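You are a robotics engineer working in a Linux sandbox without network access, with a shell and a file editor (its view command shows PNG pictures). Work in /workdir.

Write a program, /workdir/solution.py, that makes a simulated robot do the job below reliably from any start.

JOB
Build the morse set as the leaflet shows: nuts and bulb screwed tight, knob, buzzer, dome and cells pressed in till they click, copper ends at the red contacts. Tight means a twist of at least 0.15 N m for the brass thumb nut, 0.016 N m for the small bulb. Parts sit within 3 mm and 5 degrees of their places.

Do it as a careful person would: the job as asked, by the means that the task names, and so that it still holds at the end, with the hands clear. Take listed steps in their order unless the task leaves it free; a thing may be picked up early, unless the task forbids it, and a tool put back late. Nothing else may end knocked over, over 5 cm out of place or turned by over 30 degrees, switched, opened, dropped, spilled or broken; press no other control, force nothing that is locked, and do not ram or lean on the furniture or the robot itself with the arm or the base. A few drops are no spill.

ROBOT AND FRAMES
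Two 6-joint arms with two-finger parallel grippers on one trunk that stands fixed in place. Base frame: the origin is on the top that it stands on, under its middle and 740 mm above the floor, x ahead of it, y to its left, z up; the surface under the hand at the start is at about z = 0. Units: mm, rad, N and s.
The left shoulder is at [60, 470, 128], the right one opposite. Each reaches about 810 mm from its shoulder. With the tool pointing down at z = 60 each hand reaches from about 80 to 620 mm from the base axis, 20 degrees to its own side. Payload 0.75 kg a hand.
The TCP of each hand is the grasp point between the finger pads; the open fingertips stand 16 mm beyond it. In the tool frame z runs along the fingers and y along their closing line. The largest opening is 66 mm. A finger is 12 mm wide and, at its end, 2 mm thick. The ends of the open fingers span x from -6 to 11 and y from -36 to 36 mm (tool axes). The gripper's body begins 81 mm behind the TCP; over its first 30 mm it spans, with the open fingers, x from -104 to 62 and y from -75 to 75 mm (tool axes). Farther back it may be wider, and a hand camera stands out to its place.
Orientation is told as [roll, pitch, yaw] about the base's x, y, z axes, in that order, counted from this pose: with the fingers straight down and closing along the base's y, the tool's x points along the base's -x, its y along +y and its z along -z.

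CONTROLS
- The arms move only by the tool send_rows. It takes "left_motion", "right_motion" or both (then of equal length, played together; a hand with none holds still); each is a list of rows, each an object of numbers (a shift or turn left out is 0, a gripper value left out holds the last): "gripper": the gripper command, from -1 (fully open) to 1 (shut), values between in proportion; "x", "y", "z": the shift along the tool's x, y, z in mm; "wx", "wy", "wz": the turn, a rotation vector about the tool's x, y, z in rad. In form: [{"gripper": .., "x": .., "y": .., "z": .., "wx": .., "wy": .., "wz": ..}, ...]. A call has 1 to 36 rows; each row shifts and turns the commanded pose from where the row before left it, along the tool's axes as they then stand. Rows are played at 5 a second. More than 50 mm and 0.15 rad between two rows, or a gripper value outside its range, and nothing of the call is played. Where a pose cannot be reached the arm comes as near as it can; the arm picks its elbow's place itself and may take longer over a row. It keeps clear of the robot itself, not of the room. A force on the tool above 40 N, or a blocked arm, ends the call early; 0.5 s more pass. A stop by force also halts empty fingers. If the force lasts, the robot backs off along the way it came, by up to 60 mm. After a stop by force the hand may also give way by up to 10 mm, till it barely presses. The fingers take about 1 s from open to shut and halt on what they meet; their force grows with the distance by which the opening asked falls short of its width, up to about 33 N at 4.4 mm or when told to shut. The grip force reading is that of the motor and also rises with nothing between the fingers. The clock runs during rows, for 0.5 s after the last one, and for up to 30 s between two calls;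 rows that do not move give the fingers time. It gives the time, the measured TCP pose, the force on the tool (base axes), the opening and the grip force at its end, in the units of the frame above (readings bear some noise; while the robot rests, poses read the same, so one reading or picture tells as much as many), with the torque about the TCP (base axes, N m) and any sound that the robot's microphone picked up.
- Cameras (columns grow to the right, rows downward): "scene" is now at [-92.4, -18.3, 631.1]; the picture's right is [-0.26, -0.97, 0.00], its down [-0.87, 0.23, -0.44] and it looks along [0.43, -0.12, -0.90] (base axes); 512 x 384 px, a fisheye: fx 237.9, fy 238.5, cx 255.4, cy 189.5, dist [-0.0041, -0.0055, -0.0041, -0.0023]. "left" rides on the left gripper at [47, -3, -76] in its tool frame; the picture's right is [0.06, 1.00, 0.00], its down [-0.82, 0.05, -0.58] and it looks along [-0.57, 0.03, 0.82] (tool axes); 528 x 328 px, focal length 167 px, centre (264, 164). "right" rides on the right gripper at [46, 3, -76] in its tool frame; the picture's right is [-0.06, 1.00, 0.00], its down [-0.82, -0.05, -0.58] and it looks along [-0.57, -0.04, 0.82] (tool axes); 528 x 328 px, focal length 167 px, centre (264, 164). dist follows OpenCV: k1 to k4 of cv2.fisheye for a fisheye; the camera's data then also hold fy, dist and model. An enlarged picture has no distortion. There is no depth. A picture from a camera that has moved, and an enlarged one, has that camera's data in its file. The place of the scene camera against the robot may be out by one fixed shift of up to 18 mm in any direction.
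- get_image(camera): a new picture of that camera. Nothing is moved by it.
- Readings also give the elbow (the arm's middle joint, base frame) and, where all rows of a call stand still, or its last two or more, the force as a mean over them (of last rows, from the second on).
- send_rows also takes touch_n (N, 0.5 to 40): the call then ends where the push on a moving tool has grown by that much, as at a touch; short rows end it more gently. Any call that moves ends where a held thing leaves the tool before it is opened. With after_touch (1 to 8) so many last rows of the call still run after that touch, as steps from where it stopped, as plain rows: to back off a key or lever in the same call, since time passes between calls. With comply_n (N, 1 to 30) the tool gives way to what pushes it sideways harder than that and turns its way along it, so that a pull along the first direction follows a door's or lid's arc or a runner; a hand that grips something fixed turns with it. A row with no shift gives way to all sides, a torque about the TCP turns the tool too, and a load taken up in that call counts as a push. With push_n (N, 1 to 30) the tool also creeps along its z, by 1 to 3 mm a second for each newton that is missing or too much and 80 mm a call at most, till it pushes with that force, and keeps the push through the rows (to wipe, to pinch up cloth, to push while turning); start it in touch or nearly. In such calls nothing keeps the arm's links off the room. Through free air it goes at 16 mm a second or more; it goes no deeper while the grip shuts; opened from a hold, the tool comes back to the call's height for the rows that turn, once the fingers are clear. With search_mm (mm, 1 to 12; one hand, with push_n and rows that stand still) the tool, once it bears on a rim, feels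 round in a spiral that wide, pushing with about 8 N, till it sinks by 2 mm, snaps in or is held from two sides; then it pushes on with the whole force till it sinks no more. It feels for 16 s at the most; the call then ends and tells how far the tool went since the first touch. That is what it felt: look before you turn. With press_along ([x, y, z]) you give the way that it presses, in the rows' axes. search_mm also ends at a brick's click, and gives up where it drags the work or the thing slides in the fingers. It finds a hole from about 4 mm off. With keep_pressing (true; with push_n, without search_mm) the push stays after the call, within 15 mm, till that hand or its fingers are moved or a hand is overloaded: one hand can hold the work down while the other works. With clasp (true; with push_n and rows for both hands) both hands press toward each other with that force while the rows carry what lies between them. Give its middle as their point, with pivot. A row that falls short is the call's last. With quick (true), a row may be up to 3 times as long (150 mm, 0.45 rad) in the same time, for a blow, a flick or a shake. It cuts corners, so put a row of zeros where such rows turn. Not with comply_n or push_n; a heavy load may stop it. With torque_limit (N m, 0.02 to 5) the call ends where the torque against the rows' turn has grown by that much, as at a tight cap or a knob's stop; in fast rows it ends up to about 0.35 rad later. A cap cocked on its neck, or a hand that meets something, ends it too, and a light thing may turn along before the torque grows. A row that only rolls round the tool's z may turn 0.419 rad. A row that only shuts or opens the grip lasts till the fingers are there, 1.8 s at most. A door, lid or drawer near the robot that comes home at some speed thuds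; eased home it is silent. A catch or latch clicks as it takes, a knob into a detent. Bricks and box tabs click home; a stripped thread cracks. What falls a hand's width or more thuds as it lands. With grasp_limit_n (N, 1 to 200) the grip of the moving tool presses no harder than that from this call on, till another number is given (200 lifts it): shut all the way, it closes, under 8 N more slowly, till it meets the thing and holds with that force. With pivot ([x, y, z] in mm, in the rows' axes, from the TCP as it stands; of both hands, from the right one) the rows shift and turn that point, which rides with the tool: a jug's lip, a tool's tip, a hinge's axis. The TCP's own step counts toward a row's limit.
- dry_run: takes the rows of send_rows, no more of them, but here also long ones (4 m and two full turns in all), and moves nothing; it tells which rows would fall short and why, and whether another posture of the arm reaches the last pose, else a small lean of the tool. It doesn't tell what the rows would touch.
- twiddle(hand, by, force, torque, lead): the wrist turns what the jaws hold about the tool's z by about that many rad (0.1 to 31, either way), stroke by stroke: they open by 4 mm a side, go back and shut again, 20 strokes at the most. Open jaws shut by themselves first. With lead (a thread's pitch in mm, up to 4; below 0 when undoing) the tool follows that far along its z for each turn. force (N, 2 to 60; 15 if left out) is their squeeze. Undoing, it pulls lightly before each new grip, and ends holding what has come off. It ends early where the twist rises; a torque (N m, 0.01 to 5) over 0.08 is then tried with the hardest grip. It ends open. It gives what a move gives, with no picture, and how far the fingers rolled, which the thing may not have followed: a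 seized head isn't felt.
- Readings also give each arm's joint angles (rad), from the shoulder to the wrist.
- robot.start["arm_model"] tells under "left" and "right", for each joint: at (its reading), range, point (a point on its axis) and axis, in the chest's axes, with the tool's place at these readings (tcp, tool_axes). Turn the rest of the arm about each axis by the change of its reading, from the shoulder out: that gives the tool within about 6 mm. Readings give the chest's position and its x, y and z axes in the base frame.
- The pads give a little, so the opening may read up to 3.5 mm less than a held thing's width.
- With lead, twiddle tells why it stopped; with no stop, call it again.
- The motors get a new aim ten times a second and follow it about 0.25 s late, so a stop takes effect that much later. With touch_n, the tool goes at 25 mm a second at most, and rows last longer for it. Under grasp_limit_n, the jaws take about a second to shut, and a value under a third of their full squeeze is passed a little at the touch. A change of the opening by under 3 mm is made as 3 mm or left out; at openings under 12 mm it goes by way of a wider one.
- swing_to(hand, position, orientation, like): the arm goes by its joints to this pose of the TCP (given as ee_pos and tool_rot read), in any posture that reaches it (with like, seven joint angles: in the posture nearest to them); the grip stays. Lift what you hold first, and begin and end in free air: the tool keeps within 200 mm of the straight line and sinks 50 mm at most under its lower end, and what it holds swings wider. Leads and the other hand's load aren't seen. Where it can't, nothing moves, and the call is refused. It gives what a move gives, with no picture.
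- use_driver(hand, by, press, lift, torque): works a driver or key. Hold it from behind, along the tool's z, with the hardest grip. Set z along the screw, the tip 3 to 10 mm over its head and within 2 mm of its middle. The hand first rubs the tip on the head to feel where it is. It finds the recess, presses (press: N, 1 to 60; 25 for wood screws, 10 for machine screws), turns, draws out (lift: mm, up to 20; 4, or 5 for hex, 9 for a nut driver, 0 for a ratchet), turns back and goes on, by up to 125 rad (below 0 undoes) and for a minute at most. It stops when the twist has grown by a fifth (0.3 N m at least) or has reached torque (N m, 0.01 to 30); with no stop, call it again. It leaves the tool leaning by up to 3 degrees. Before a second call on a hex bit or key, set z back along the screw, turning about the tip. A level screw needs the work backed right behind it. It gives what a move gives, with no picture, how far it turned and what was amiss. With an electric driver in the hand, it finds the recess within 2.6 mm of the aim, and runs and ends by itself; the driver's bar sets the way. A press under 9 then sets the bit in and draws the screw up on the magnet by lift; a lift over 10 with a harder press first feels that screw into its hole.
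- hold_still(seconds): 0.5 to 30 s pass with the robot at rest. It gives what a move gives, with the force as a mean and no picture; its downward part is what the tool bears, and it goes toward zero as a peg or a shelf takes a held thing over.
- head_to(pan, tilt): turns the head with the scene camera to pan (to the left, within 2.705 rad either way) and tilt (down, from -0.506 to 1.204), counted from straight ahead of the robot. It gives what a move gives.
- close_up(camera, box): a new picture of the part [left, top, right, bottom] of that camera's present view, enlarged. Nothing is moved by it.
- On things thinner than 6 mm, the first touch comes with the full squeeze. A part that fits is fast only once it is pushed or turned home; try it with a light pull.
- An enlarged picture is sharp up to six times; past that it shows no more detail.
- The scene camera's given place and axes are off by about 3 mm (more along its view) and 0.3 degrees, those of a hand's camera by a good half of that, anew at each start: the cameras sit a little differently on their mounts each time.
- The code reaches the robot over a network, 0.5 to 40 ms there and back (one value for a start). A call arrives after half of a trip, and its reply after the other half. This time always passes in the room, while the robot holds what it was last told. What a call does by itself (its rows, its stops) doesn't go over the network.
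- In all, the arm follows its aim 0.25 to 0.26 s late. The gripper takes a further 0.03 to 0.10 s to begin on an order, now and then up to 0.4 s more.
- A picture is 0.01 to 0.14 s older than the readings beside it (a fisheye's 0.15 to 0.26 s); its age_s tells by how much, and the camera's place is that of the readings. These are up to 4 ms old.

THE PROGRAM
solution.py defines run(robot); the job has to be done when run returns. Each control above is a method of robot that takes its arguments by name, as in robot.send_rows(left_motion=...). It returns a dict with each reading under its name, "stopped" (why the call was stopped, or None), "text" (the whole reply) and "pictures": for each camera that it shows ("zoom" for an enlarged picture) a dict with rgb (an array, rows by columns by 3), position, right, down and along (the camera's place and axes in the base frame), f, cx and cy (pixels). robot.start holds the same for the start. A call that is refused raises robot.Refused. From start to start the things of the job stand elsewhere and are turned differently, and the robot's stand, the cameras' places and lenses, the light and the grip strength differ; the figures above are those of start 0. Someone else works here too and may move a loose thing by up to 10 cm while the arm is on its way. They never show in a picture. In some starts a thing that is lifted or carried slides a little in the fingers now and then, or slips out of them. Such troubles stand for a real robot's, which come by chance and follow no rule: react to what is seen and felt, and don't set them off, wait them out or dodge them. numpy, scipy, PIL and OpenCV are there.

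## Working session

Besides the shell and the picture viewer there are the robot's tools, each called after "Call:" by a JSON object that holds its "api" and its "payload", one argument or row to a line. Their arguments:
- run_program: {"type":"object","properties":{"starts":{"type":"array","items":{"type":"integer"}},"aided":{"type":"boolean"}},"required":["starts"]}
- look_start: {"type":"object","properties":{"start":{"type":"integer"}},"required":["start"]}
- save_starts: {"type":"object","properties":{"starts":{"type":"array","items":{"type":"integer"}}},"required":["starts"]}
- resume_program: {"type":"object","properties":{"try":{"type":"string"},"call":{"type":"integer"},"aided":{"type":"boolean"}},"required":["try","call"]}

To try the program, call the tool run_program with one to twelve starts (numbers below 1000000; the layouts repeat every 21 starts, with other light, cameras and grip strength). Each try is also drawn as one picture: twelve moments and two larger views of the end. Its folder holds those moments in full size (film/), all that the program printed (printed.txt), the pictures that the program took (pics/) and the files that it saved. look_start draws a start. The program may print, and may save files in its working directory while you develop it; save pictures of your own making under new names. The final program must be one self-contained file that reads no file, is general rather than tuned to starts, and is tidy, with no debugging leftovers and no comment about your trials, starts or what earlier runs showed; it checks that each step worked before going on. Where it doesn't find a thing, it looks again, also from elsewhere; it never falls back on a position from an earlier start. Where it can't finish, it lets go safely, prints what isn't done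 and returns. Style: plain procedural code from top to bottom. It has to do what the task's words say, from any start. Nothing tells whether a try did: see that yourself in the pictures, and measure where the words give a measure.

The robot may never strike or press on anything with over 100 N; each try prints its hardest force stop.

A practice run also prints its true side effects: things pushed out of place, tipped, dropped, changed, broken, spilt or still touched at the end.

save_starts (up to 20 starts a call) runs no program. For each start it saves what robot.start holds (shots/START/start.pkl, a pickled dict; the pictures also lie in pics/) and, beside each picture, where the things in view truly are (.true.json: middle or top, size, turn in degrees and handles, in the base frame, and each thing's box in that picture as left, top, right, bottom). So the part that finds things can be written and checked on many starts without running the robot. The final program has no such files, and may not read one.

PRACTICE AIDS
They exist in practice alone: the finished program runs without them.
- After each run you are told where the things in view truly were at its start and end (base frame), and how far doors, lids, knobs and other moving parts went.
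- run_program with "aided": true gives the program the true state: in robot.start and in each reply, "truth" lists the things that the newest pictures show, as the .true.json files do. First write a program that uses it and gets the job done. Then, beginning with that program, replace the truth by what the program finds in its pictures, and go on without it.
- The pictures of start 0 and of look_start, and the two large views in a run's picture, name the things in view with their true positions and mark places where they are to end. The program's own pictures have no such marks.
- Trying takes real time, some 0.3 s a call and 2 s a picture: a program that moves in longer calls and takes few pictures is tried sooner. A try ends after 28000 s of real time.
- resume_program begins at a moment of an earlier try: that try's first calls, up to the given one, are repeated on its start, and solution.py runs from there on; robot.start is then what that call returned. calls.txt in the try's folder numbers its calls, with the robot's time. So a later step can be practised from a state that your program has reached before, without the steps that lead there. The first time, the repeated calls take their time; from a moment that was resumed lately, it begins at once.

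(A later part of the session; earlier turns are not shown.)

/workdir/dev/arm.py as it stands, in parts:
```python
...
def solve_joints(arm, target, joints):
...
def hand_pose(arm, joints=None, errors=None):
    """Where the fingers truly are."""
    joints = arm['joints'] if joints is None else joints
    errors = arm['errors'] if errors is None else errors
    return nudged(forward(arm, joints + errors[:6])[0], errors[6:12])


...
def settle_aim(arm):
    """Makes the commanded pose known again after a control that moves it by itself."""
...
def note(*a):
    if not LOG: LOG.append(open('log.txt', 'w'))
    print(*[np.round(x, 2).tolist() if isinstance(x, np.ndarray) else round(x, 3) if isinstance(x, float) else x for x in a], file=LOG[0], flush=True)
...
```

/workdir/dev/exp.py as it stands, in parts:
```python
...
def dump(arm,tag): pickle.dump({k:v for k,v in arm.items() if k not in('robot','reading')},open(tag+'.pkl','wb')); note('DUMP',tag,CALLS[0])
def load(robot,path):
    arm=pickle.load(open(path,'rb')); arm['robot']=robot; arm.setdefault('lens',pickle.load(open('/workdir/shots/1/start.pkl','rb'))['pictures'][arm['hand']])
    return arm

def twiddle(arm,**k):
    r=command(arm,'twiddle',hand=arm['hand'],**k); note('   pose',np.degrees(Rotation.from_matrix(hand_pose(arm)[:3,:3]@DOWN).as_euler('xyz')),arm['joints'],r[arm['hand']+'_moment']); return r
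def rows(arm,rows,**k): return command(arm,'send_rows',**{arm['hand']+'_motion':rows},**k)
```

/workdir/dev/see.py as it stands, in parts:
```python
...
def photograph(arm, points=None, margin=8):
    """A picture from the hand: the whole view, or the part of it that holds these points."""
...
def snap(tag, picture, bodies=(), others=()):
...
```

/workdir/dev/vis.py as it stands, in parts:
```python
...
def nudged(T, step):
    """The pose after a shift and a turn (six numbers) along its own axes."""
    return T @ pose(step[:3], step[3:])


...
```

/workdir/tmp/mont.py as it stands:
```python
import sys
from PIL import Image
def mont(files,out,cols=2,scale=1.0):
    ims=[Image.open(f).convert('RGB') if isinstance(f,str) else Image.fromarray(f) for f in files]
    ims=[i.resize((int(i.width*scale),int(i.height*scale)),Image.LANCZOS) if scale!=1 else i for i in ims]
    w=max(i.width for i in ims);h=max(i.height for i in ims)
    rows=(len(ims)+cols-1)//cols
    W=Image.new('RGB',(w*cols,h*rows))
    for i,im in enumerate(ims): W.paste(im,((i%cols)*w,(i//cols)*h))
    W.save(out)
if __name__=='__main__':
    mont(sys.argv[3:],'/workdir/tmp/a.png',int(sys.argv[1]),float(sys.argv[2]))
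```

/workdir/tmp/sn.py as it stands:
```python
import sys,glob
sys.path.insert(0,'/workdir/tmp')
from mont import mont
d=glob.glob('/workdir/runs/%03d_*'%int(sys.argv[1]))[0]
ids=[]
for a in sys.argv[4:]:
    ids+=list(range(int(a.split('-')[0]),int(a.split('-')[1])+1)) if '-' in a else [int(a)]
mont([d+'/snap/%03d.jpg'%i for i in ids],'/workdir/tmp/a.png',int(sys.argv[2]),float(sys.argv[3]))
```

```bash
cd /workdir; ls runs | tail -1; grep -v 'snap\|errors' runs/015*/log.txt | sed 's/ sd .*//' | cut -c1-420
```

```text
015_start1
   #42 l send_rows 27  t 79.9 [160.05, 263.96, 99.86] w 65.8 F [2.2, -8.0, -0.4]
strip 0.962 [1.84, 2.53, -0.2, 0.0, 0.1, 0.53]
   #44 l send_rows 14  t 83.2 [160.36, 266.95, 45.52] w 43.8 F [0.0, 0.4, 3.4]
strip 0.946 [-0.36, -0.51, -0.14, -0.0, 0.08, -0.04]
   #46 l send_rows 14  t 86.6 [160.47, 265.86, 25.3] w 43.8 F [-0.3, -0.2, 4.4]
 err [-0.48, -1.11, -0.64, -0.2, 0.0, -0.01]
   #47 l send_rows 3  t 87.7 [160.35, 265.84, 26.8] w 43.8 F [4.0, -8.2, -1.4]
 err [-0.35, -1.13, -2.14, 0.43, -0.3, -0.06]
   #48 l send_rows 4  t 89.0 [160.01, 266.44, 24.79] w 43.8 F [0.7, -0.9, 2.9]
 err [-0.02, -0.53, -0.14, 0.32, -0.17, -0.11]
   #49 l send_rows 3  t 90.5 [160.0, 266.73, 24.2] w 18.9 F [-1.7, 3.4, 7.0]
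strip 0.911 [-0.04, -0.07, -0.05, 0.01, 0.07, -0.17]
  held [-6.42, -0.07, 9.2] [-0.33, 0.24, 0.28]
   #51 l send_rows 21  t 95.3 [161.22, 265.29, 81.79] w 18.9 F [-0.1, 0.5, -7.6]
strip 0.965 [-0.05, 0.1, -0.23, -0.02, 0.06, 0.05]
  held [-6.37, 0.03, 9.43] [-0.3, 0.3, 0.22]
   #53 l send_rows 29  t 101.6 [131.14, -4.05, 76.16] w 18.9 F [-2.1, 8.9, -0.6]
board 0.911 [-0.26, 0.56, 0.18, -0.02, 0.07, 0.08]
strip 0.985 [0.07, -0.15, -0.37, 0.01, -0.25, 0.21]
  held [-6.44, -0.12, 9.8] [-0.32, 0.04, 0.01]
  off seat [-0.56, -1.39, 36.25, -0.35, -0.07, 0.41]
   #56 l send_rows 12  t 104.8 [130.09, -4.74, 50.22] w 18.9 F [-0.6, -2.2, 4.2]
board 0.907 [-0.24, -0.34, 0.14, -0.08, 0.04, -0.07]
strip 0.959 [0.19, -0.07, -0.17, -0.0, -0.12, 0.04]
  held [-6.63, -0.19, 9.96] [-0.32, -0.08, -0.03]
  off seat [0.2, -2.69, 10.42, -0.28, 0.15, -0.04]
 err [-0.23, -2.63, 0.08, 0.28, 0.14, 0.04]
   #59 l send_rows 4  t 106.3 [132.86, -5.07, 49.87] w 18.9 F [1.4, -8.3, 0.9]
 err [0.17, 0.23, 0.77, 0.14, 0.19, 0.07]
DUMP hover2 59
   #60 l send_rows 6  t 108.0 [132.42, -4.77, 44.19] w 18.9 F [1.1, -1.3, 3.5]
board 0.9 [0.15, -0.08, -0.14, -0.14, -0.01, -0.02]
strip 0.919 [-0.07, -0.03, -0.06, -0.01, 0.09, 0.04]
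  held [-6.56, -0.22, 10.02] [-0.31, 0.01, -0.07]
  off seat [-0.03, -0.3, 3.81, 0.07, 0.22, -0.02]
   #63 l send_rows 4  t 109.6 [132.42, -5.71, 38.36] w 18.9 F [1.3, -2.0, 7.7]
board 0.866 [0.02, -0.15, 0.13, -0.07, -0.01, -0.03]
strip 0.735 [0.09, -0.06, 0.03, -0.0, -0.14, -0.04]
  held [-6.65, -0.27, 9.99] [-0.31, -0.13, -0.04]
  off seat [1.08, -0.2, -1.78, 0.01, 0.07, -0.02]
   #66 l send_rows 3  t 111.2 [131.86, -5.84, 37.2] w 39.9 F [-0.3, -2.7, 4.0]
   #67 l send_rows 19  t 115.5 [131.86, -5.72, 82.15] w 39.9 F [-0.3, -1.0, -6.9]
DUMP strip 68
   #69 l send_rows 28  t 121.7 [154.52, 186.77, 96.16] w 65.9 F [3.2, -9.6, -1.4]
nut 1 0.597 [3.19, 1.49, 0.28, -0.01, -0.07, -0.13]
   #71 l send_rows 13  t 124.9 [157.51, 190.93, 48.14] w 43.9 F [0.4, -1.9, 5.4]
nut 1 0.768 [-0.91, -0.08, 0.14, -0.01, 0.05, -0.2]
   #73 l send_rows 14  t 128.2 [155.57, 190.45, 25.26] w 43.9 F [1.7, -1.0, 5.1]
 err [0.71, 0.04, 0.16, 0.15, -0.04, -0.15]
   #74 l send_rows 3  t 129.7 [154.45, 190.77, 24.24] w 24.1 F [1.1, -2.4, 7.7]
nut 1 0.847 [1.04, 0.08, 0.35, -0.03, 0.04, -0.0]
  held [-0.74, 0.07, 20.49] [-0.12, 0.08, 0.16]
   #76 l send_rows 20  t 134.3 [157.91, 189.88, 83.03] w 24.1 F [0.5, -0.5, -6.6]
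nut 1 0.818 [-0.08, 0.02, 0.1, -0.01, 0.1, -0.0]
  held [-0.66, 0.1, 20.39] [-0.11, 0.18, 0.16]
   #78 l send_rows 15  t 137.8 [131.69, 23.97, 79.67] w 24.1 F [-2.5, 11.5, -1.9]
board 0.894 [0.31, 1.08, -0.06, 0.01, -0.0, 0.39]
nut 1 0.643 [-0.92, -0.09, -0.66, -0.03, 0.27, -0.01]
  held [0.25, 0.01, 21.05] [-0.08, 0.45, 0.17]
  off seat [-1.42, 2.01, 27.82, 0.26, 0.49, -0.23]
   #81 l send_rows 9  t 140.3 [132.34, 22.36, 62.57] w 24.1 F [0.6, -1.8, 3.3]
board 0.885 [-0.03, 0.11, -0.18, -0.05, 0.03, -0.06]
nut 1 0.802 [0.05, 0.02, -0.43, -0.02, 0.4, 0.0]
  held [0.21, 0.03, 21.49] [-0.06, 0.85, 0.16]
  off seat [-1.1, 0.61, 9.96, 0.21, 0.69, 0.16]
 err [0.83, 0.54, -0.47, -0.21, 0.69, -0.16]
   #84 l send_rows 4  t 141.8 [131.86, 22.84, 61.0] w 24.1 F [0.2, -2.7, 1.0]
 err [1.05, 0.59, 0.86, -0.16, 0.42, -0.05]
   #85 l send_rows 3  t 142.9 [131.37, 22.52, 61.12] w 24.1 F [0.4, 0.3, -2.2]
 err [1.55, 0.28, 0.74, -0.16, 0.24, -0.05]
   #86 l send_rows 3  t 144.0 [131.56, 22.42, 61.22] w 24.1 F [0.3, -4.8, -1.1]
 err [1.35, 0.17, 0.64, -0.04, 0.24, -0.05]
   #87 l send_rows 3  t 145.1 [131.56, 22.42, 61.42] w 24.1 F [-1.2, 7.2, -4.9]
 err [1.35, 0.17, 0.44, -0.04, 0.24, -0.05]
   #88 l send_rows 3  t 146.2 [131.76, 22.52, 61.72] w 24.1 F [-0.1, 6.2, -4.9]
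 err [1.14, 0.27, 0.14, -0.04, 0.24, -0.05]
   #89 l send_rows 3  t 147.3 [131.76, 22.42, 61.92] w 24.1 F [-2.0, 5.0, -4.1]
 err [1.14, 0.17, -0.06, -0.04, 0.24, -0.06]
   #90 l send_rows 3  t 148.4 [131.77, 22.32, 62.02] w 24.1 F [-1.1, 2.8, -1.0]
 err [1.14, 0.07, -0.16, -0.04, 0.24, -0.06]
   #91 l send_rows 3  t 149.6 [131.77, 22.22, 62.12] w 24.1 F [-1.0, 5.3, -2.9]
 err [1.14, -0.03, -0.25, -0.04, 0.24, -0.06]
   #92 l send_rows 3  t 150.7 [131.86, 22.32, 62.12] w 24.1 F [0.2, -3.8, -0.5]
 err [1.04, 0.07, -0.25, -0.05, 0.25, 0.11]
   #93 l send_rows 3  t 151.8 [131.66, 22.7, 60.45] w 24.1 F [1.7, -11.7, 0.5]
DUMP hover3 93
   #94 l send_rows 7  t 153.7 [131.93, 22.4, 60.44] w 24.1 F [0.6, -1.9, 15.2]
board 0.872 [-0.17, 0.17, -0.09, -0.02, 0.01, 0.06]
nut 1 0.816 [0.03, 0.01, -0.22, 0.0, 0.26, 0.0]
  held [0.19, 0.04, 21.71] [-0.07, 1.11, 0.16]
  off seat [-1.25, 0.18, 7.39, -0.21, 0.26, 0.18]
DUMP on3 96
   #97 l twiddle 0 {'by': 6, 'lead': 1.0} t 210.3 [129.35, 21.99, 60.69] w 65.9 F [-0.4, -2.5, -0.3] fingers rolled: 6.004 strokes: 4
   pose [-0.64, 1.35, -162.03] [1.43, 0.42, 1.54, 0.02, 1.18, -1.39] [0.0, -0.1, -0.03]
   #99 l twiddle 0 {'by': 31, 'lead': 1.0, 'torque': 0.2} t 274.8 [128.17, 22.44, 48.93] w 66.0 F [0.7, -5.4, 2.7] fingers rolled: 2.025 strokes: 3
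   pose [-0.75, 0.99, -167.72] [1.43, 0.43, 1.56, 0.03, 1.14, -1.49] [0.25, 0.14, 0.05]
   #101 l twiddle 0 {'by': 31, 'lead': 1.0, 'torque': 0.2} t 367.2 [130.34, 21.64, 46.03] w 66.0 F [1.0, -8.0, 1.7] fingers rolled: 2.025 strokes: 4
   pose [-1.09, 0.43, 113.33] [1.42, 0.43, 1.57, 0.02, 1.12, -2.87] [0.27, -0.06, -0.04]
```

```bash
cd /workdir; grep snap runs/015_start1/log.txt | tr -s ' \n' ' '; python tmp/sn.py 15 3 0.66 12 13 14 15 16 17 19 21 23 24 25 26
```

```text
 snap 1 strip snap 2 strip snap 3 strip snap 4 strip snap 5 board snap 6 strip snap 7 board snap 8 strip snap 9 board snap 10 strip snap 11 board snap 12 strip snap 13 after snap 14 nut 1 snap 15 nut 1 snap 16 nut 1 snap 17 nut 1 snap 18 board snap 19 nut 1 snap 20 board snap 21 nut 1 snap 22 board snap 23 nut 1 snap 24 tw snap 25 tw snap 26 tw 
```

View /workdir/tmp/a.png

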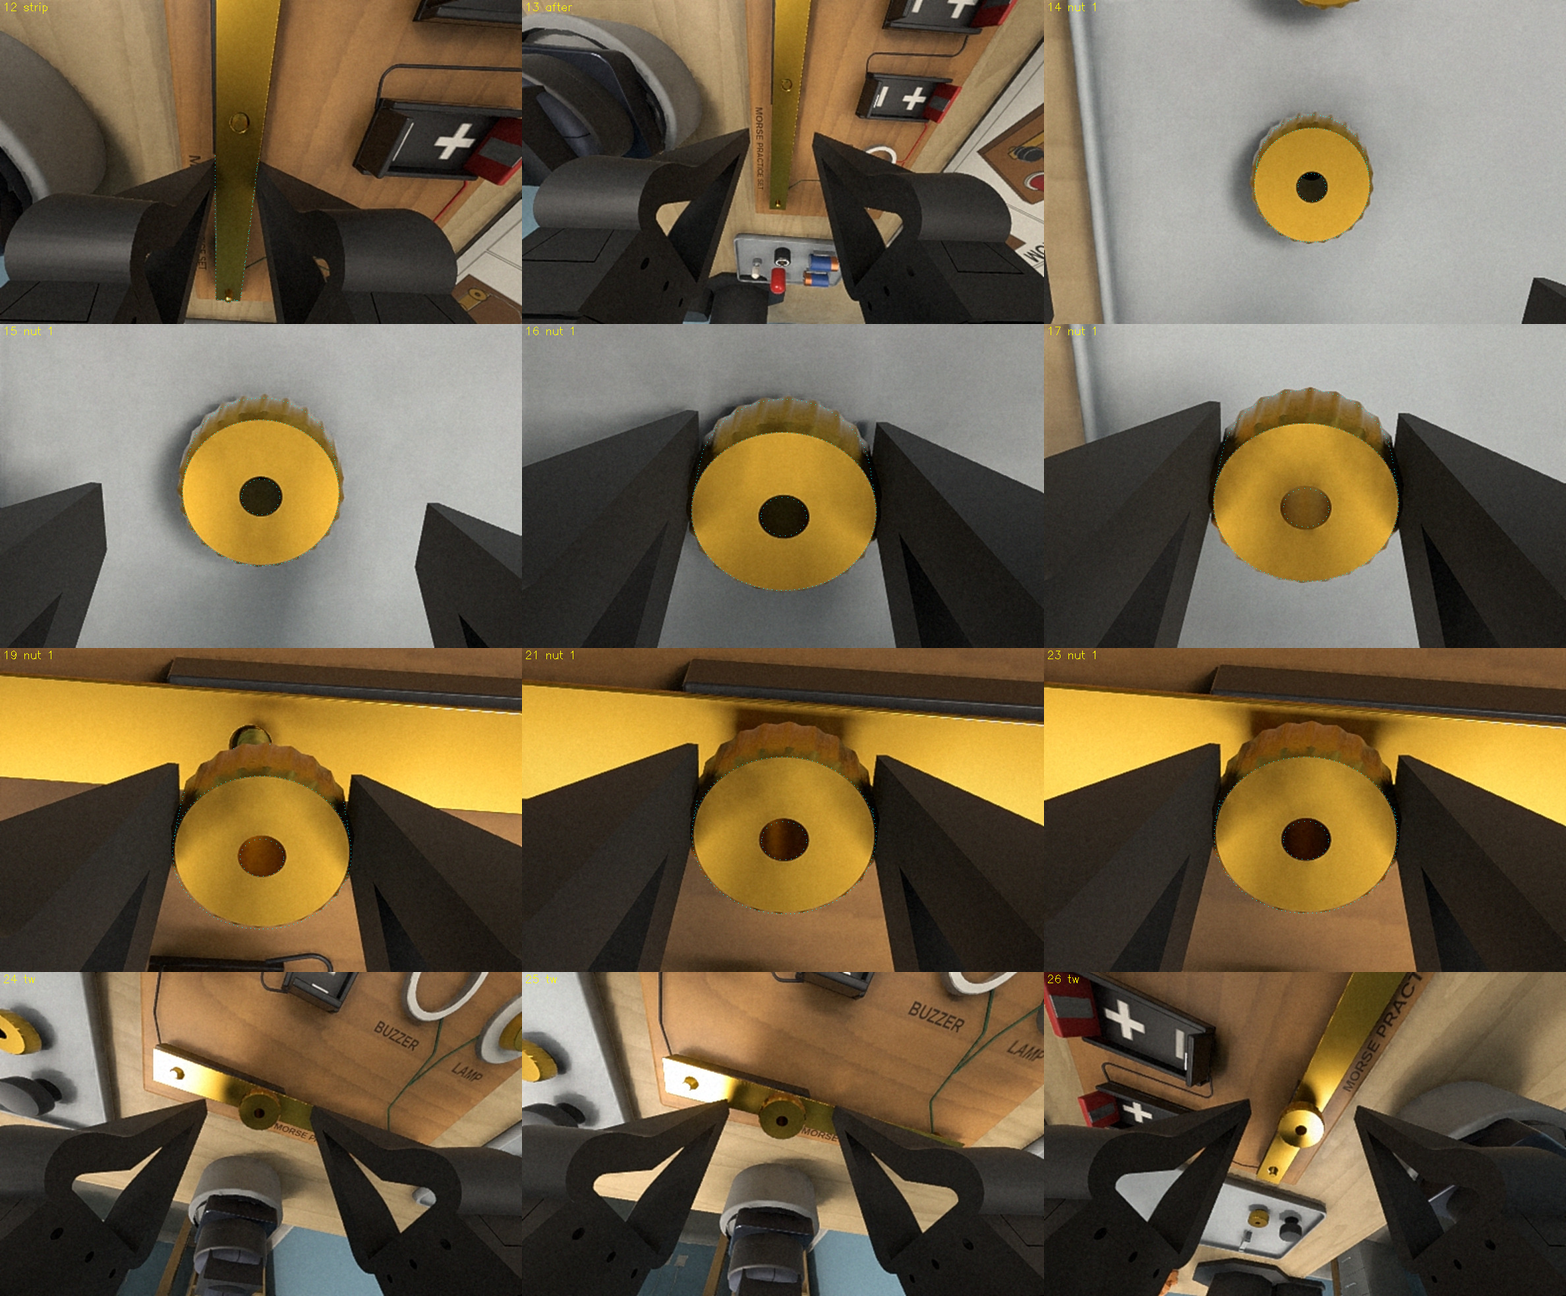

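```bash
cd /workdir; cat > solution.py <<'E'
import sys; sys.path.insert(0,'/workdir/dev')
from exp import *
def run(robot):
    a=load(robot,'/workdir/runs/015_start1/on3.pkl'); CALLS[0]=96
    def tw(**k):
        r=twiddle(a,**k); note({k:v for k,v in r.items() if not k.startswith(('right','chest','head','pictures','text','left_'))}); note([(t['name'],t.get('centre'),t.get('yaw'),{k:v for k,v in t.items() if k not in('name','centre','yaw','size','box','foot_top_z')}) for t in truth() if 'nut' in t['name']])
    def truth():
        r=robot.get_image(camera='left'); CALLS[0]+=1; return r['truth'] if isinstance(r['truth'],list) else r['truth']['things']
    settle_aim(a)
    tw(by=1.5,lead=1.0)
    tw(by=1.5,lead=1.0)
    tw(by=6,lead=1.0)
    tw(by=12,lead=1.0)
    tw(by=25,lead=1.0)
    tw(by=3,lead=1.0,torque=.2)
E
```

```text
(no output)
```

Call:
{"api": "resume_program", "payload": {
  "try": "015_start1",
  "call": 96,
  "aided": true
}}

```text
start 1: the program ran to its end; ended at 478 s after 13 calls; force stops 0; side effects: none; picture: runs/016_start1/film.png
truly, at the start (base frame, mm): morse board middle [183.0, -18.0, 20.0], turned -90.0 degrees; spacer block middle [233.0, 190.0, 10.0], turned 0.0 degrees; brass strip middle [165.0, 265.0, 21.0], turned 0.0 degrees; brass thumb nut middle [153.0, 189.0, 11.0], turned 90.0 degrees; brass thumb nut middle [107.0, 189.0, 11.0], turned 90.0 degrees; round cell middle [218.0, -271.0, 17.0], turned -92.0 degrees; round cell middle [215.0, -341.0, 17.0], turned 88.0 degrees; key knob middle [62.0, 189.0, 15.0], turned 90.0 degrees; buzzer middle [143.0, -263.0, 14.0], turned 88.0 degrees; lamp dome middle [140.0, -343.0, 23.0], turned 88.0 degrees; orange t-shirt middle [289.0, 547.0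, 31.0], its own corners (two of the hem, then the upper outer ends) [[321.0, 558.0, 9.0], [295.0, 565.0, 1.0], [231.0, 633.0, 1.0], [316.0, 447.0, 2.0]], the middle of its top edge [245.0, 530.0, 2.0], 21% lying open; buzzer parts tray middle [167.0, -304.0, 7.0], turned -92.0 degrees; magnifying glass middle [630.0, 560.0, 9.0], turned -65.0 degrees; tape measure middle [650.0, -530.0, 33.0], turned -70.0 degrees; key parts tray middle [165.0, 225.0, 10.0], turned -90.0 degrees; morse set leaflet middle [415.0, -15.0, 133.0], turned -89.0 degrees
truly, at the end (base frame, mm): morse board middle [179.0, -20.0, 20.0], turned -94.0 degrees; spacer block middle [129.0, 51.0, 24.0], turned -95.0 degrees; brass strip middle [124.0, -11.0, 34.0], turned -95.0 degrees; brass thumb nut middle [127.0, 24.0, 42.0], turned -117.0 degrees; brass thumb nut middle [107.0, 189.0, 11.0], turned 90.0 degrees; round cell middle [218.0, -271.0, 17.0], turned -92.0 degrees; round cell middle [215.0, -341.0, 17.0], turned 88.0 degrees; key knob middle [62.0, 189.0, 15.0], turned 90.0 degrees; buzzer middle [143.0, -263.0, 14.0], turned 88.0 degrees; small bulb middle [97.0, -301.0, 19.0], turned 88.0 degrees; lamp dome middle [140.0, -343.0, 23.0], turned 88.0 degrees; key parts tray middle [165.0, 225.0, 10.0], turned -90.0 degrees; morse set leaflet middle [415.0, -15.0, 133.0], turned -89.0 degrees; buzzer parts tray middle [167.0, -304.0, 7.0], turned -92.0 degrees; tape measure middle [650.0, -530.0, 33.0], turned -70.0 degrees
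```

```bash
cd /workdir; ls runs | tail -1; grep -v 'snap\|errors' runs/016*/log.txt | sed 's/ sd .*//' | cut -c1-620
```

```text
016_start1
   #97 l swing_to 0  t 154.4 [130.85, 23.2, 57.84] w 24.1 F [0.3, -2.2, -1.5]
   #98 l twiddle 0 {'by': 1.5, 'lead': 1.0} t 170.2 [131.5, 24.15, 57.0] w 38.5 F [-0.3, 3.3, -1.3] fingers rolled: 1.501 strokes: 3
   pose [1.06, -0.37, -56.03] [1.42, 0.41, 1.57, 0.02, 1.15, 0.45] [-0.27, 0.06, 0.06]
{'stopped': None, 'time': 170.2, 'fingers rolled': 1.501, 'strokes': 3, 'truth': [{'name': 'morse board', 'centre': [182.0, -17.0, 20.0], 'size': [250.0, 170.0, 39.0], 'yaw': -90.0, 'tilt': 0, 'foot_top_z': [0.0, 39.0]}, {'name': 'spacer block', 'centre': [127.0, 51.0, 24.0], 'size': [85.0, 22.0, 12.0], 'yaw': -90.0, 'tilt': 0, 'foot_top_z': [18.0, 30.0]}, {'name': 'brass strip', 'centre': [127.0, -12.0, 34.0], 'size': [210.0, 20.0, 10.0], 'yaw': -89.0, 'tilt': 1, 'foot_top_z': [27.0, 41.0]}, {'name': 'brass thumb nut', 'centre': [127.0, 23.0, 44.0], 'size': [25.0, 25.0, 14.0], 'yaw': 7.0, 'tilt': 0, 'foot_top_z'
[('brass thumb nut', [127.0, 23.0, 44.0], 7.0, {'tilt': 0}), ('brass thumb nut', [107.0, 189.0, 11.0], 90.0, {'tilt': 0})]
   #100 l twiddle 0 {'by': 1.5, 'lead': 1.0} t 177.6 [131.37, 25.17, 56.91] w 38.5 F [-0.5, 2.6, -0.8] fingers rolled: 1.501 strokes: 2
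   pose [0.38, 1.33, -141.9] [1.42, 0.41, 1.57, 0.02, 1.15, -1.04] [-0.25, 0.05, 0.07]
{'stopped': None, 'time': 177.6, 'fingers rolled': 1.501, 'strokes': 2, 'truth': [{'name': 'morse board', 'centre': [182.0, -17.0, 20.0], 'size': [250.0, 170.0, 39.0], 'yaw': -90.0, 'tilt': 0, 'foot_top_z': [0.0, 39.0]}, {'name': 'spacer block', 'centre': [127.0, 51.0, 24.0], 'size': [85.0, 22.0, 12.0], 'yaw': -90.0, 'tilt': 0, 'foot_top_z': [18.0, 30.0]}, {'name': 'brass strip', 'centre': [127.0, -12.0, 34.0], 'size': [210.0, 20.0, 10.0], 'yaw': -89.0, 'tilt': 1, 'foot_top_z': [27.0, 41.0]}, {'name': 'brass thumb nut', 'centre': [127.0, 23.0, 44.0], 'size': [25.0, 25.0, 14.0], 'yaw': -79.0, 'tilt': 0, 'foot_top_
[('brass thumb nut', [127.0, 23.0, 44.0], -79.0, {'tilt': 0}), ('brass thumb nut', [107.0, 189.0, 11.0], 90.0, {'tilt': 0})]
   #102 l twiddle 0 {'by': 6, 'lead': 1.0} t 253.6 [128.05, 22.24, 53.52] w 66.0 F [0.0, -2.8, 0.8] fingers rolled: 4.067 strokes: 5
   pose [-1.43, 1.91, 148.02] [1.44, 0.42, 1.57, -0.0, 1.14, -2.24] [0.01, -0.11, -0.01]
{'stopped': None, 'time': 253.6, 'fingers rolled': 4.067, 'strokes': 5, 'truth': [{'name': 'morse board', 'centre': [182.0, -20.0, 20.0], 'size': [250.0, 170.0, 39.0], 'yaw': -89.0, 'tilt': 0, 'foot_top_z': [0.0, 39.0]}, {'name': 'spacer block', 'centre': [126.0, 47.0, 24.0], 'size': [85.0, 22.0, 12.0], 'yaw': -89.0, 'tilt': 0, 'foot_top_z': [18.0, 30.0]}, {'name': 'brass strip', 'centre': [125.0, -16.0, 34.0], 'size': [210.0, 20.0, 10.0], 'yaw': -90.0, 'tilt': 1, 'foot_top_z': [27.0, 41.0]}, {'name': 'brass thumb nut', 'centre': [126.0, 19.0, 44.0], 'size': [25.0, 25.0, 14.0], 'yaw': 51.0, 'tilt': 0, 'foot_top_z
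[('brass thumb nut', [126.0, 19.0, 44.0], 51.0, {'tilt': 0}), ('brass thumb nut', [107.0, 189.0, 11.0], 90.0, {'tilt': 0})]
   #104 l twiddle 0 {'by': 12, 'lead': 1.0} t 321.5 [131.03, 24.56, 53.6] w 58.9 F [0.7, -4.0, 0.1] fingers rolled: 4.189 strokes: 6
   pose [-1.88, 0.88, 128.55] [1.43, 0.42, 1.57, 0.0, 1.14, -2.6] [0.26, 0.01, 0.04]
{'stopped': None, 'time': 321.5, 'fingers rolled': 4.189, 'strokes': 6, 'truth': [{'name': 'morse board', 'centre': [181.0, -17.0, 20.0], 'size': [250.0, 170.0, 39.0], 'yaw': -90.0, 'tilt': 0, 'foot_top_z': [0.0, 39.0]}, {'name': 'spacer block', 'centre': [127.0, 51.0, 24.0], 'size': [85.0, 22.0, 12.0], 'yaw': -89.0, 'tilt': 0, 'foot_top_z': [18.0, 30.0]}, {'name': 'brass strip', 'centre': [125.0, -12.0, 34.0], 'size': [210.0, 20.0, 10.0], 'yaw': -91.0, 'tilt': 1, 'foot_top_z': [27.0, 41.0]}, {'name': 'brass thumb nut', 'centre': [126.0, 23.0, 43.0], 'size': [25.0, 25.0, 14.0], 'yaw': 173.0, 'tilt': 0, 'foot_top_
[('brass thumb nut', [126.0, 23.0, 43.0], 173.0, {'tilt': 0}), ('brass thumb nut', [107.0, 189.0, 11.0], 90.0, {'tilt': 0})]
   #106 l twiddle 0 {'by': 25, 'lead': 1.0} t 418.4 [123.62, 24.48, 48.31] w 66.0 F [-1.1, 5.7, -1.3] fingers rolled: 3.526 strokes: 5 stopped: it turns too hard, or the strokes slip, at about 1.01 N m
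   pose [0.22, 1.47, -140.86] [1.44, 0.42, 1.58, 0.02, 1.13, -1.01] [-0.19, -0.11, -0.07]
{'stopped': 'it turns too hard, or the strokes slip, at about 1.01 N m', 'time': 418.4, 'fingers rolled': 3.526, 'strokes': 5, 'truth': [{'name': 'morse board', 'centre': [179.0, -15.0, 20.0], 'size': [250.0, 170.0, 39.0], 'yaw': -95.0, 'tilt': 0, 'foot_top_z': [0.0, 39.0]}, {'name': 'spacer block', 'centre': [130.0, 58.0, 24.0], 'size': [85.0, 22.0, 12.0], 'yaw': -96.0, 'tilt': 0, 'foot_top_z': [18.0, 30.0]}, {'name': 'brass strip', 'centre': [123.0, -6.0, 34.0], 'size': [210.0, 20.0, 10.0], 'yaw': -96.0, 'tilt': 1, 'foot_top_z': [27.0, 41.0]}, {'name': 'brass thumb nut', 'centre': [127.0, 29.0, 42.0], 'size': [
[('brass thumb nut', [127.0, 29.0, 42.0], -56.0, {'tilt': 0}), ('brass thumb nut', [107.0, 189.0, 11.0], 90.0, {'tilt': 0})]
   #108 l twiddle 0 {'by': 3, 'lead': 1.0, 'torque': 0.2} t 478.3 [129.69, 23.3, 39.75] w 65.5 F [-1.3, 3.5, -1.0] fingers rolled: 1.03 strokes: 2 stopped: the twist at the wrist rose to the torque asked for
   pose [1.29, 0.26, -106.67] [1.43, 0.43, 1.6, 0.01, 1.09, -0.42] [-0.25, -0.19, -0.06]
{'stopped': 'the twist at the wrist rose to the torque asked for', 'time': 478.3, 'fingers rolled': 1.03, 'strokes': 2, 'truth': [{'name': 'morse board', 'centre': [179.0, -20.0, 20.0], 'size': [250.0, 170.0, 39.0], 'yaw': -94.0, 'tilt': 0, 'foot_top_z': [0.0, 39.0]}, {'name': 'spacer block', 'centre': [129.0, 51.0, 24.0], 'size': [85.0, 22.0, 12.0], 'yaw': -95.0, 'tilt': 0, 'foot_top_z': [18.0, 30.0]}, {'name': 'brass strip', 'centre': [124.0, -11.0, 34.0], 'size': [210.0, 20.0, 10.0], 'yaw': -95.0, 'tilt': 1, 'foot_top_z': [27.0, 41.0]}, {'name': 'brass thumb nut', 'centre': [127.0, 24.0, 42.0], 'size': [25.0, 
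[('brass thumb nut', [127.0, 24.0, 42.0], -117.0, {'tilt': 0}), ('brass thumb nut', [107.0, 189.0, 11.0], 90.0, {'tilt': 0})]
```

```bash
cd /workdir
cat >> dev/exp.py <<'E'
def truth(arm,*names):
    r=arm['reading']; note('      truth',[(t['name'].split()[-1],t.get('centre'),t.get('yaw'),t.get('tilt')) for t in r.get('truth',[]) if any(n in t['name'] for n in names)])
def roll(arm,angle,opening,rate=.4,**o):
    n=int(abs(angle)/rate)+1; d=round(angle/n,4)
    r=rows(arm,([{'gripper':float(1-opening/33)}] if opening is not None else [])+[{'wz':d}]*n,**o)
    arm['sent']=nudged(arm['sent'],[0,0,0,0,0,d*n]); arm['aim']=solve_joints(arm,arm['sent'],arm['joints'])
    note('     M',r[arm['hand']+'_moment'],'grip',r[arm['hand']+'_grip_force'],'lead',1000*(arm['aim']-arm['joints']),'q7',arm['joints'][5])
    return r
E
cat > solution.py <<'E'
import sys; sys.path.insert(0,'/workdir/dev')
from exp import *
def run(robot):
    a=load(robot,'/workdir/runs/015_start1/on3.pkl'); CALLS[0]=96
    T=hand_pose(a)
    r=roll(a,1.0,None,.2); truth(a,'nut','board','strip')
    settle_aim(a)
    for k in range(20):
        roll(a,-2,34)
        r=roll(a,2,0,.3,torque_limit=.2,grasp_limit_n=15); truth(a,'nut','board','strip')
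        if r['stopped']: break
    dump(a,'tight'); snap('t',photograph(a))
E
```

```text
(no output)
```

Call:
{"api": "resume_program", "payload": {
  "try": "015_start1",
  "call": 96,
  "aided": true
}}

```text
start 1: the program ran to its end; ended at 260 s after 43 calls; force stops 0; side effects: none; picture: runs/017_start1/film.png
truly, at the start (base frame, mm): morse board middle [183.0, -18.0, 20.0], turned -90.0 degrees; spacer block middle [233.0, 190.0, 10.0], turned 0.0 degrees; brass strip middle [165.0, 265.0, 21.0], turned 0.0 degrees; brass thumb nut middle [153.0, 189.0, 11.0], turned 90.0 degrees; brass thumb nut middle [107.0, 189.0, 11.0], turned 90.0 degrees; round cell middle [218.0, -271.0, 17.0], turned -92.0 degrees; round cell middle [215.0, -341.0, 17.0], turned 88.0 degrees; key knob middle [62.0, 189.0, 15.0], turned 90.0 degrees; buzzer middle [143.0, -263.0, 14.0], turned 88.0 degrees; lamp dome middle [140.0, -343.0, 23.0], turned 88.0 degrees; orange t-shirt middle [289.0, 547.0, 31.0], its own corners (two of the hem, then the upper outer ends) [[321.0, 558.0, 9.0], [295.0, 565.0, 1.0], [231.0, 633.0, 1.0], [316.0, 447.0, 2.0]], the middle of its top edge [245.0, 530.0, 2.0], 21% lying open; buzzer parts tray middle [167.0, -304.0, 7.0], turned -92.0 degrees; magnifying glass middle [630.0, 560.0, 9.0], turned -65.0 degrees; tape measure middle [650.0, -530.0, 33.0], turned -70.0 degrees; key parts tray middle [165.0, 225.0, 10.0], turned -90.0 degrees; morse set leaflet middle [415.0, -15.0, 133.0], turned -89.0 degrees
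truly, at the end (base frame, mm): morse board middle [186.0, -27.0, 20.0], turned -88.0 degrees; spacer block middle [129.0, 39.0, 24.0], turned -88.0 degrees; brass strip middle [131.0, -24.0, 35.0], turned -88.0 degrees; brass thumb nut middle [129.0, 11.0, 39.0], turned 118.0 degrees; brass thumb nut middle [107.0, 189.0, 11.0], turned 90.0 degrees; round cell middle [218.0, -271.0, 17.0], turned -92.0 degrees; round cell middle [215.0, -341.0, 17.0], turned 88.0 degrees; key knob middle [62.0, 189.0, 15.0], turned 90.0 degrees; buzzer middle [143.0, -263.0, 14.0], turned 88.0 degrees; lamp dome middle [140.0, -343.0, 23.0], turned 88.0 degrees; key parts tray middle [165.0, 225.0, 10.0], turned -90.0 degrees; morse set leaflet middle [415.0, -15.0, 133.0], turned -89.0 degrees; buzzer parts tray middle [167.0, -304.0, 7.0], turned -92.0 degrees; tape measure middle [650.0, -530.0, 33.0], turned -70.0 degrees
```

```bash
cd /workdir; ls runs | tail -1; grep -v 'snap\|errors' runs/017*/log.txt | sed 's/ sd .*//; s/, (.nut., .107.*//; s/send_rows//; s/{.torque.*15}//' | cut -c1-330 | grep -v "w 3[34]" | awk '!(/ M / && /grip [0-3]\./)'
```

```text
017_start1
   #97 l  6  t 155.4 [130.8, 24.49, 57.54] w 24.1 F [-1.5, 1.5, 13.3]
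     M [0.14, 0.04, 0.03] grip 32.6 lead [-1.96, 3.71, -1.25, -7.85, -13.44, -3.46] q7 0.454
      truth [('board', [183.0, -17.0, 20.0], -90.0, 0), ('strip', [128.0, -12.0, 34.0], -89.0, 1), ('nut', [127.0, 23.0, 44.0], 35.0, 0)
   #98 l swing_to 0  t 156.1 [130.9, 24.49, 57.64] w 24.1 F [0.5, 3.0, -2.5]
   #100 l  8  t 160.9 [131.68, 23.99, 57.33] w 24.4 F [-0.2, 3.1, -0.9]
     M [-0.32, 0.02, 0.05] grip 16.2 lead [3.94, -15.18, -7.23, -2.53, 2.48, -7.21] q7 0.468
      truth [('board', [182.0, -17.0, 20.0], -90.0, 0), ('strip', [127.0, -12.0, 34.0], -90.0, 1), ('nut', [127.0, 23.0, 44.0], -78.0, 0)
   #102 l  8  t 166.2 [131.29, 24.67, 57.06] w 24.8 F [-0.9, 2.7, 0.0]
     M [-0.34, 0.13, 0.08] grip 12.3 lead [1.72, -14.38, -9.55, 1.39, 2.23, -11.1] q7 0.472
      truth [('board', [182.0, -17.0, 20.0], -90.0, 0), ('strip', [127.0, -11.0, 34.0], -90.0, 1), ('nut', [127.0, 23.0, 44.0], 168.0, 0)
   #104 l  8  t 171.2 [131.59, 24.59, 56.95] w 24.4 F [1.0, -4.2, -0.8]
     M [-0.12, -0.08, 0.01] grip 15.3 lead [3.36, -15.0, -8.94, -1.13, 2.13, -4.55] q7 0.465
      truth [('board', [182.0, -16.0, 20.0], -90.0, 0), ('strip', [127.0, -11.0, 34.0], -90.0, 1), ('nut', [127.0, 23.0, 43.0], 54.0, 0)
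   #106 l  8  t 176.4 [131.09, 24.57, 56.86] w 24.6 F [1.2, 4.1, -1.2]
     M [-0.3, 0.02, 0.03] grip 12.9 lead [1.45, -15.37, -8.66, 0.92, 1.49, -13.41] q7 0.474
      truth [('board', [182.0, -16.0, 20.0], -90.0, 0), ('strip', [127.0, -11.0, 34.0], -90.0, 1), ('nut', [127.0, 24.0, 43.0], -59.0, 0)
   #108 l  8  t 181.4 [130.49, 25.17, 56.65] w 24.5 F [0.0, -3.6, 0.6]
     M [-0.35, 0.13, 0.08] grip 12.9 lead [1.13, -14.33, -11.1, -1.06, 1.6, -14.03] q7 0.475
      truth [('board', [182.0, -16.0, 20.0], -90.0, 0), ('strip', [127.0, -11.0, 34.0], -90.0, 1), ('nut', [127.0, 24.0, 43.0], -172.0, 0)
   #110 l  8  t 186.2 [130.49, 24.96, 56.66] w 24.8 F [0.2, 3.9, -3.7]
     M [-0.32, 0.12, 0.09] grip 12.6 lead [0.46, -14.67, -10.52, 0.43, 1.81, -15.39] q7 0.476
      truth [('board', [182.0, -16.0, 20.0], -90.0, 0), ('strip', [127.0, -11.0, 34.0], -90.0, 1), ('nut', [126.0, 24.0, 43.0], 74.0, 0)
   #112 l  8  t 190.8 [130.78, 24.67, 56.64] w 24.6 F [-0.2, 6.8, -0.2]
     M [-0.35, 0.1, 0.05] grip 12.4 lead [1.79, -13.82, -11.97, -1.53, 5.51, -12.28] q7 0.473
      truth [('board', [182.0, -16.0, 20.0], -90.0, 0), ('strip', [127.0, -11.0, 34.0], -90.0, 1), ('nut', [126.0, 24.0, 42.0], -39.0, 0)
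   #114 l  8  t 196.4 [129.81, 25.15, 57.37] w 24.5 F [-0.9, -1.0, 1.6]
     M [-0.11, 0.05, 0.06] grip 12.5 lead [-0.98, -14.19, -8.75, 0.42, -2.67, -16.13] q7 0.477
      truth [('board', [181.0, -16.0, 20.0], -90.0, 0), ('strip', [127.0, -11.0, 34.0], -90.0, 1), ('nut', [126.0, 23.0, 42.0], -152.0, 0)
   #116 l  8  t 201.2 [129.8, 24.87, 57.14] w 24.6 F [-0.8, 3.3, -0.1]
     M [-0.33, 0.1, 0.09] grip 13.2 lead [0.11, -14.57, -8.91, -2.54, -0.85, -10.92] q7 0.471
      truth [('board', [181.0, -17.0, 20.0], -90.0, 0), ('strip', [126.0, -12.0, 34.0], -89.0, 1), ('nut', [126.0, 23.0, 42.0], 94.0, 0)
   #118 l  8  t 206.0 [130.59, 24.16, 57.05] w 24.8 F [0.2, -3.0, 0.3]
     M [0.0, 0.05, 0.02] grip 12.8 lead [0.6, -14.47, -9.44, -0.05, 4.04, -12.41] q7 0.473
      truth [('board', [181.0, -17.0, 20.0], -90.0, 0), ('strip', [126.0, -12.0, 34.0], -89.0, 1), ('nut', [126.0, 23.0, 41.0], -20.0, 0)
   #120 l  8  t 212.0 [130.48, 24.36, 56.85] w 24.5 F [-0.4, 2.6, -0.2]
     M [-0.16, 0.16, 0.1] grip 13.2 lead [0.44, -14.09, -10.79, -0.05, 5.01, -12.64] q7 0.473
      truth [('board', [181.0, -17.0, 20.0], -90.0, 0), ('strip', [126.0, -12.0, 34.0], -89.0, 1), ('nut', [126.0, 23.0, 41.0], -134.0, 0)
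   #122 l  8  t 216.8 [130.29, 24.56, 56.85] w 24.4 F [-0.5, 1.0, -0.8]
     M [-0.4, 0.07, 0.05] grip 12.2 lead [0.29, -13.97, -10.98, -0.6, 4.13, -9.69] q7 0.47
      truth [('board', [181.0, -17.0, 20.0], -90.0, 0), ('strip', [126.0, -11.0, 34.0], -89.0, 1), ('nut', [126.0, 23.0, 41.0], 113.0, 0)
   #124 l  8  t 221.7 [130.09, 24.67, 57.15] w 24.6 F [-0.9, 1.0, -0.7]
     M [-0.35, 0.12, 0.07] grip 16.1 lead [0.29, -14.23, -9.47, -1.55, 1.14, -11.48] q7 0.471
      truth [('board', [181.0, -17.0, 20.0], -90.0, 0), ('strip', [126.0, -11.0, 34.0], -90.0, 1), ('nut', [126.0, 23.0, 40.0], -1.0, 0)
   #126 l  8  t 226.5 [130.1, 24.77, 56.94] w 24.6 F [-1.5, 11.1, -1.7]
     M [-0.34, 0.04, 0.09] grip 13.8 lead [0.73, -15.25, -8.53, -2.53, -0.52, -12.79] q7 0.473
      truth [('board', [181.0, -17.0, 20.0], -90.0, 0), ('strip', [126.0, -11.0, 34.0], -90.0, 1), ('nut', [126.0, 23.0, 40.0], -113.0, 0)
   #128 l  8  t 231.3 [130.0, 24.77, 56.94] w 24.3 F [-0.3, 2.0, -0.5]
     M [-0.28, 0.19, 0.09] grip 16.0 lead [0.5, -15.17, -8.66, -2.51, -0.42, -15.13] q7 0.475
      truth [('board', [181.0, -17.0, 20.0], -90.0, 0), ('strip', [126.0, -11.0, 34.0], -89.0, 1), ('nut', [126.0, 23.0, 40.0], 133.0, 0)
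   #130 l  8  t 236.2 [130.29, 24.47, 56.94] w 24.5 F [-0.1, 1.9, 0.1]
     M [-0.27, -0.05, 0.05] grip 12.5 lead [0.65, -15.15, -8.69, -1.52, 1.35, -14.43] q7 0.474
      truth [('board', [181.0, -16.0, 20.0], -90.0, 0), ('strip', [126.0, -11.0, 34.0], -90.0, 1), ('nut', [126.0, 23.0, 39.0], 19.0, 0)
   #132 l  8  t 241.2 [129.8, 24.87, 56.85] w 24.8 F [-0.5, 1.3, -3.5]
     M [-0.29, 0.13, 0.11] grip 12.8 lead [-0.29, -15.24, -8.88, -1.57, -0.65, -12.49] q7 0.472
      truth [('board', [181.0, -17.0, 20.0], -90.0, 0), ('strip', [126.0, -11.0, 34.0], -90.0, 1), ('nut', [126.0, 23.0, 39.0], -93.0, 0)
   #134 l  8  t 246.4 [129.69, 25.17, 56.75] w 24.3 F [1.3, -3.0, 1.0]
     M [0.05, 0.17, 0.11] grip 15.2 lead [-0.04, -14.05, -11.22, -2.49, 1.11, -18.94] q7 0.478
      truth [('board', [181.0, -16.0, 20.0], -90.0, 0), ('strip', [126.0, -11.0, 35.0], -90.0, 0), ('nut', [126.0, 23.0, 39.0], 154.0, 0)
   #136 l  8  t 252.4 [130.28, 24.27, 56.93] w 24.4 F [0.3, -1.4, 0.1]
     M [-0.18, 0.06, 0.13] grip 13.0 lead [0.94, -14.09, -10.46, -2.45, 4.79, -15.98] q7 0.475
      truth [('board', [181.0, -16.0, 20.0], -90.0, 0), ('strip', [126.0, -11.0, 35.0], -90.0, 0), ('nut', [126.0, 23.0, 39.0], 119.0, 0)
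   #138 l  8  t 259.7 [124.94, 25.31, 57.46] w 0.0 F [-0.5, 1.1, 0.4] stopped in row 8 (left hand): the held thing left the tool; the commanded pose is now the measured one
     M [-0.21, -0.14, -0.02] grip 26.4 lead [-10.24, -13.92, -8.86, -3.08, -6.95, -10.29] q7 0.47
      truth [('board', [186.0, -27.0, 20.0], -88.0, 0), ('strip', [131.0, -24.0, 35.0], -88.0, 0), ('nut', [129.0, 11.0, 39.0], 118.0, 0)
DUMP tight 138
```

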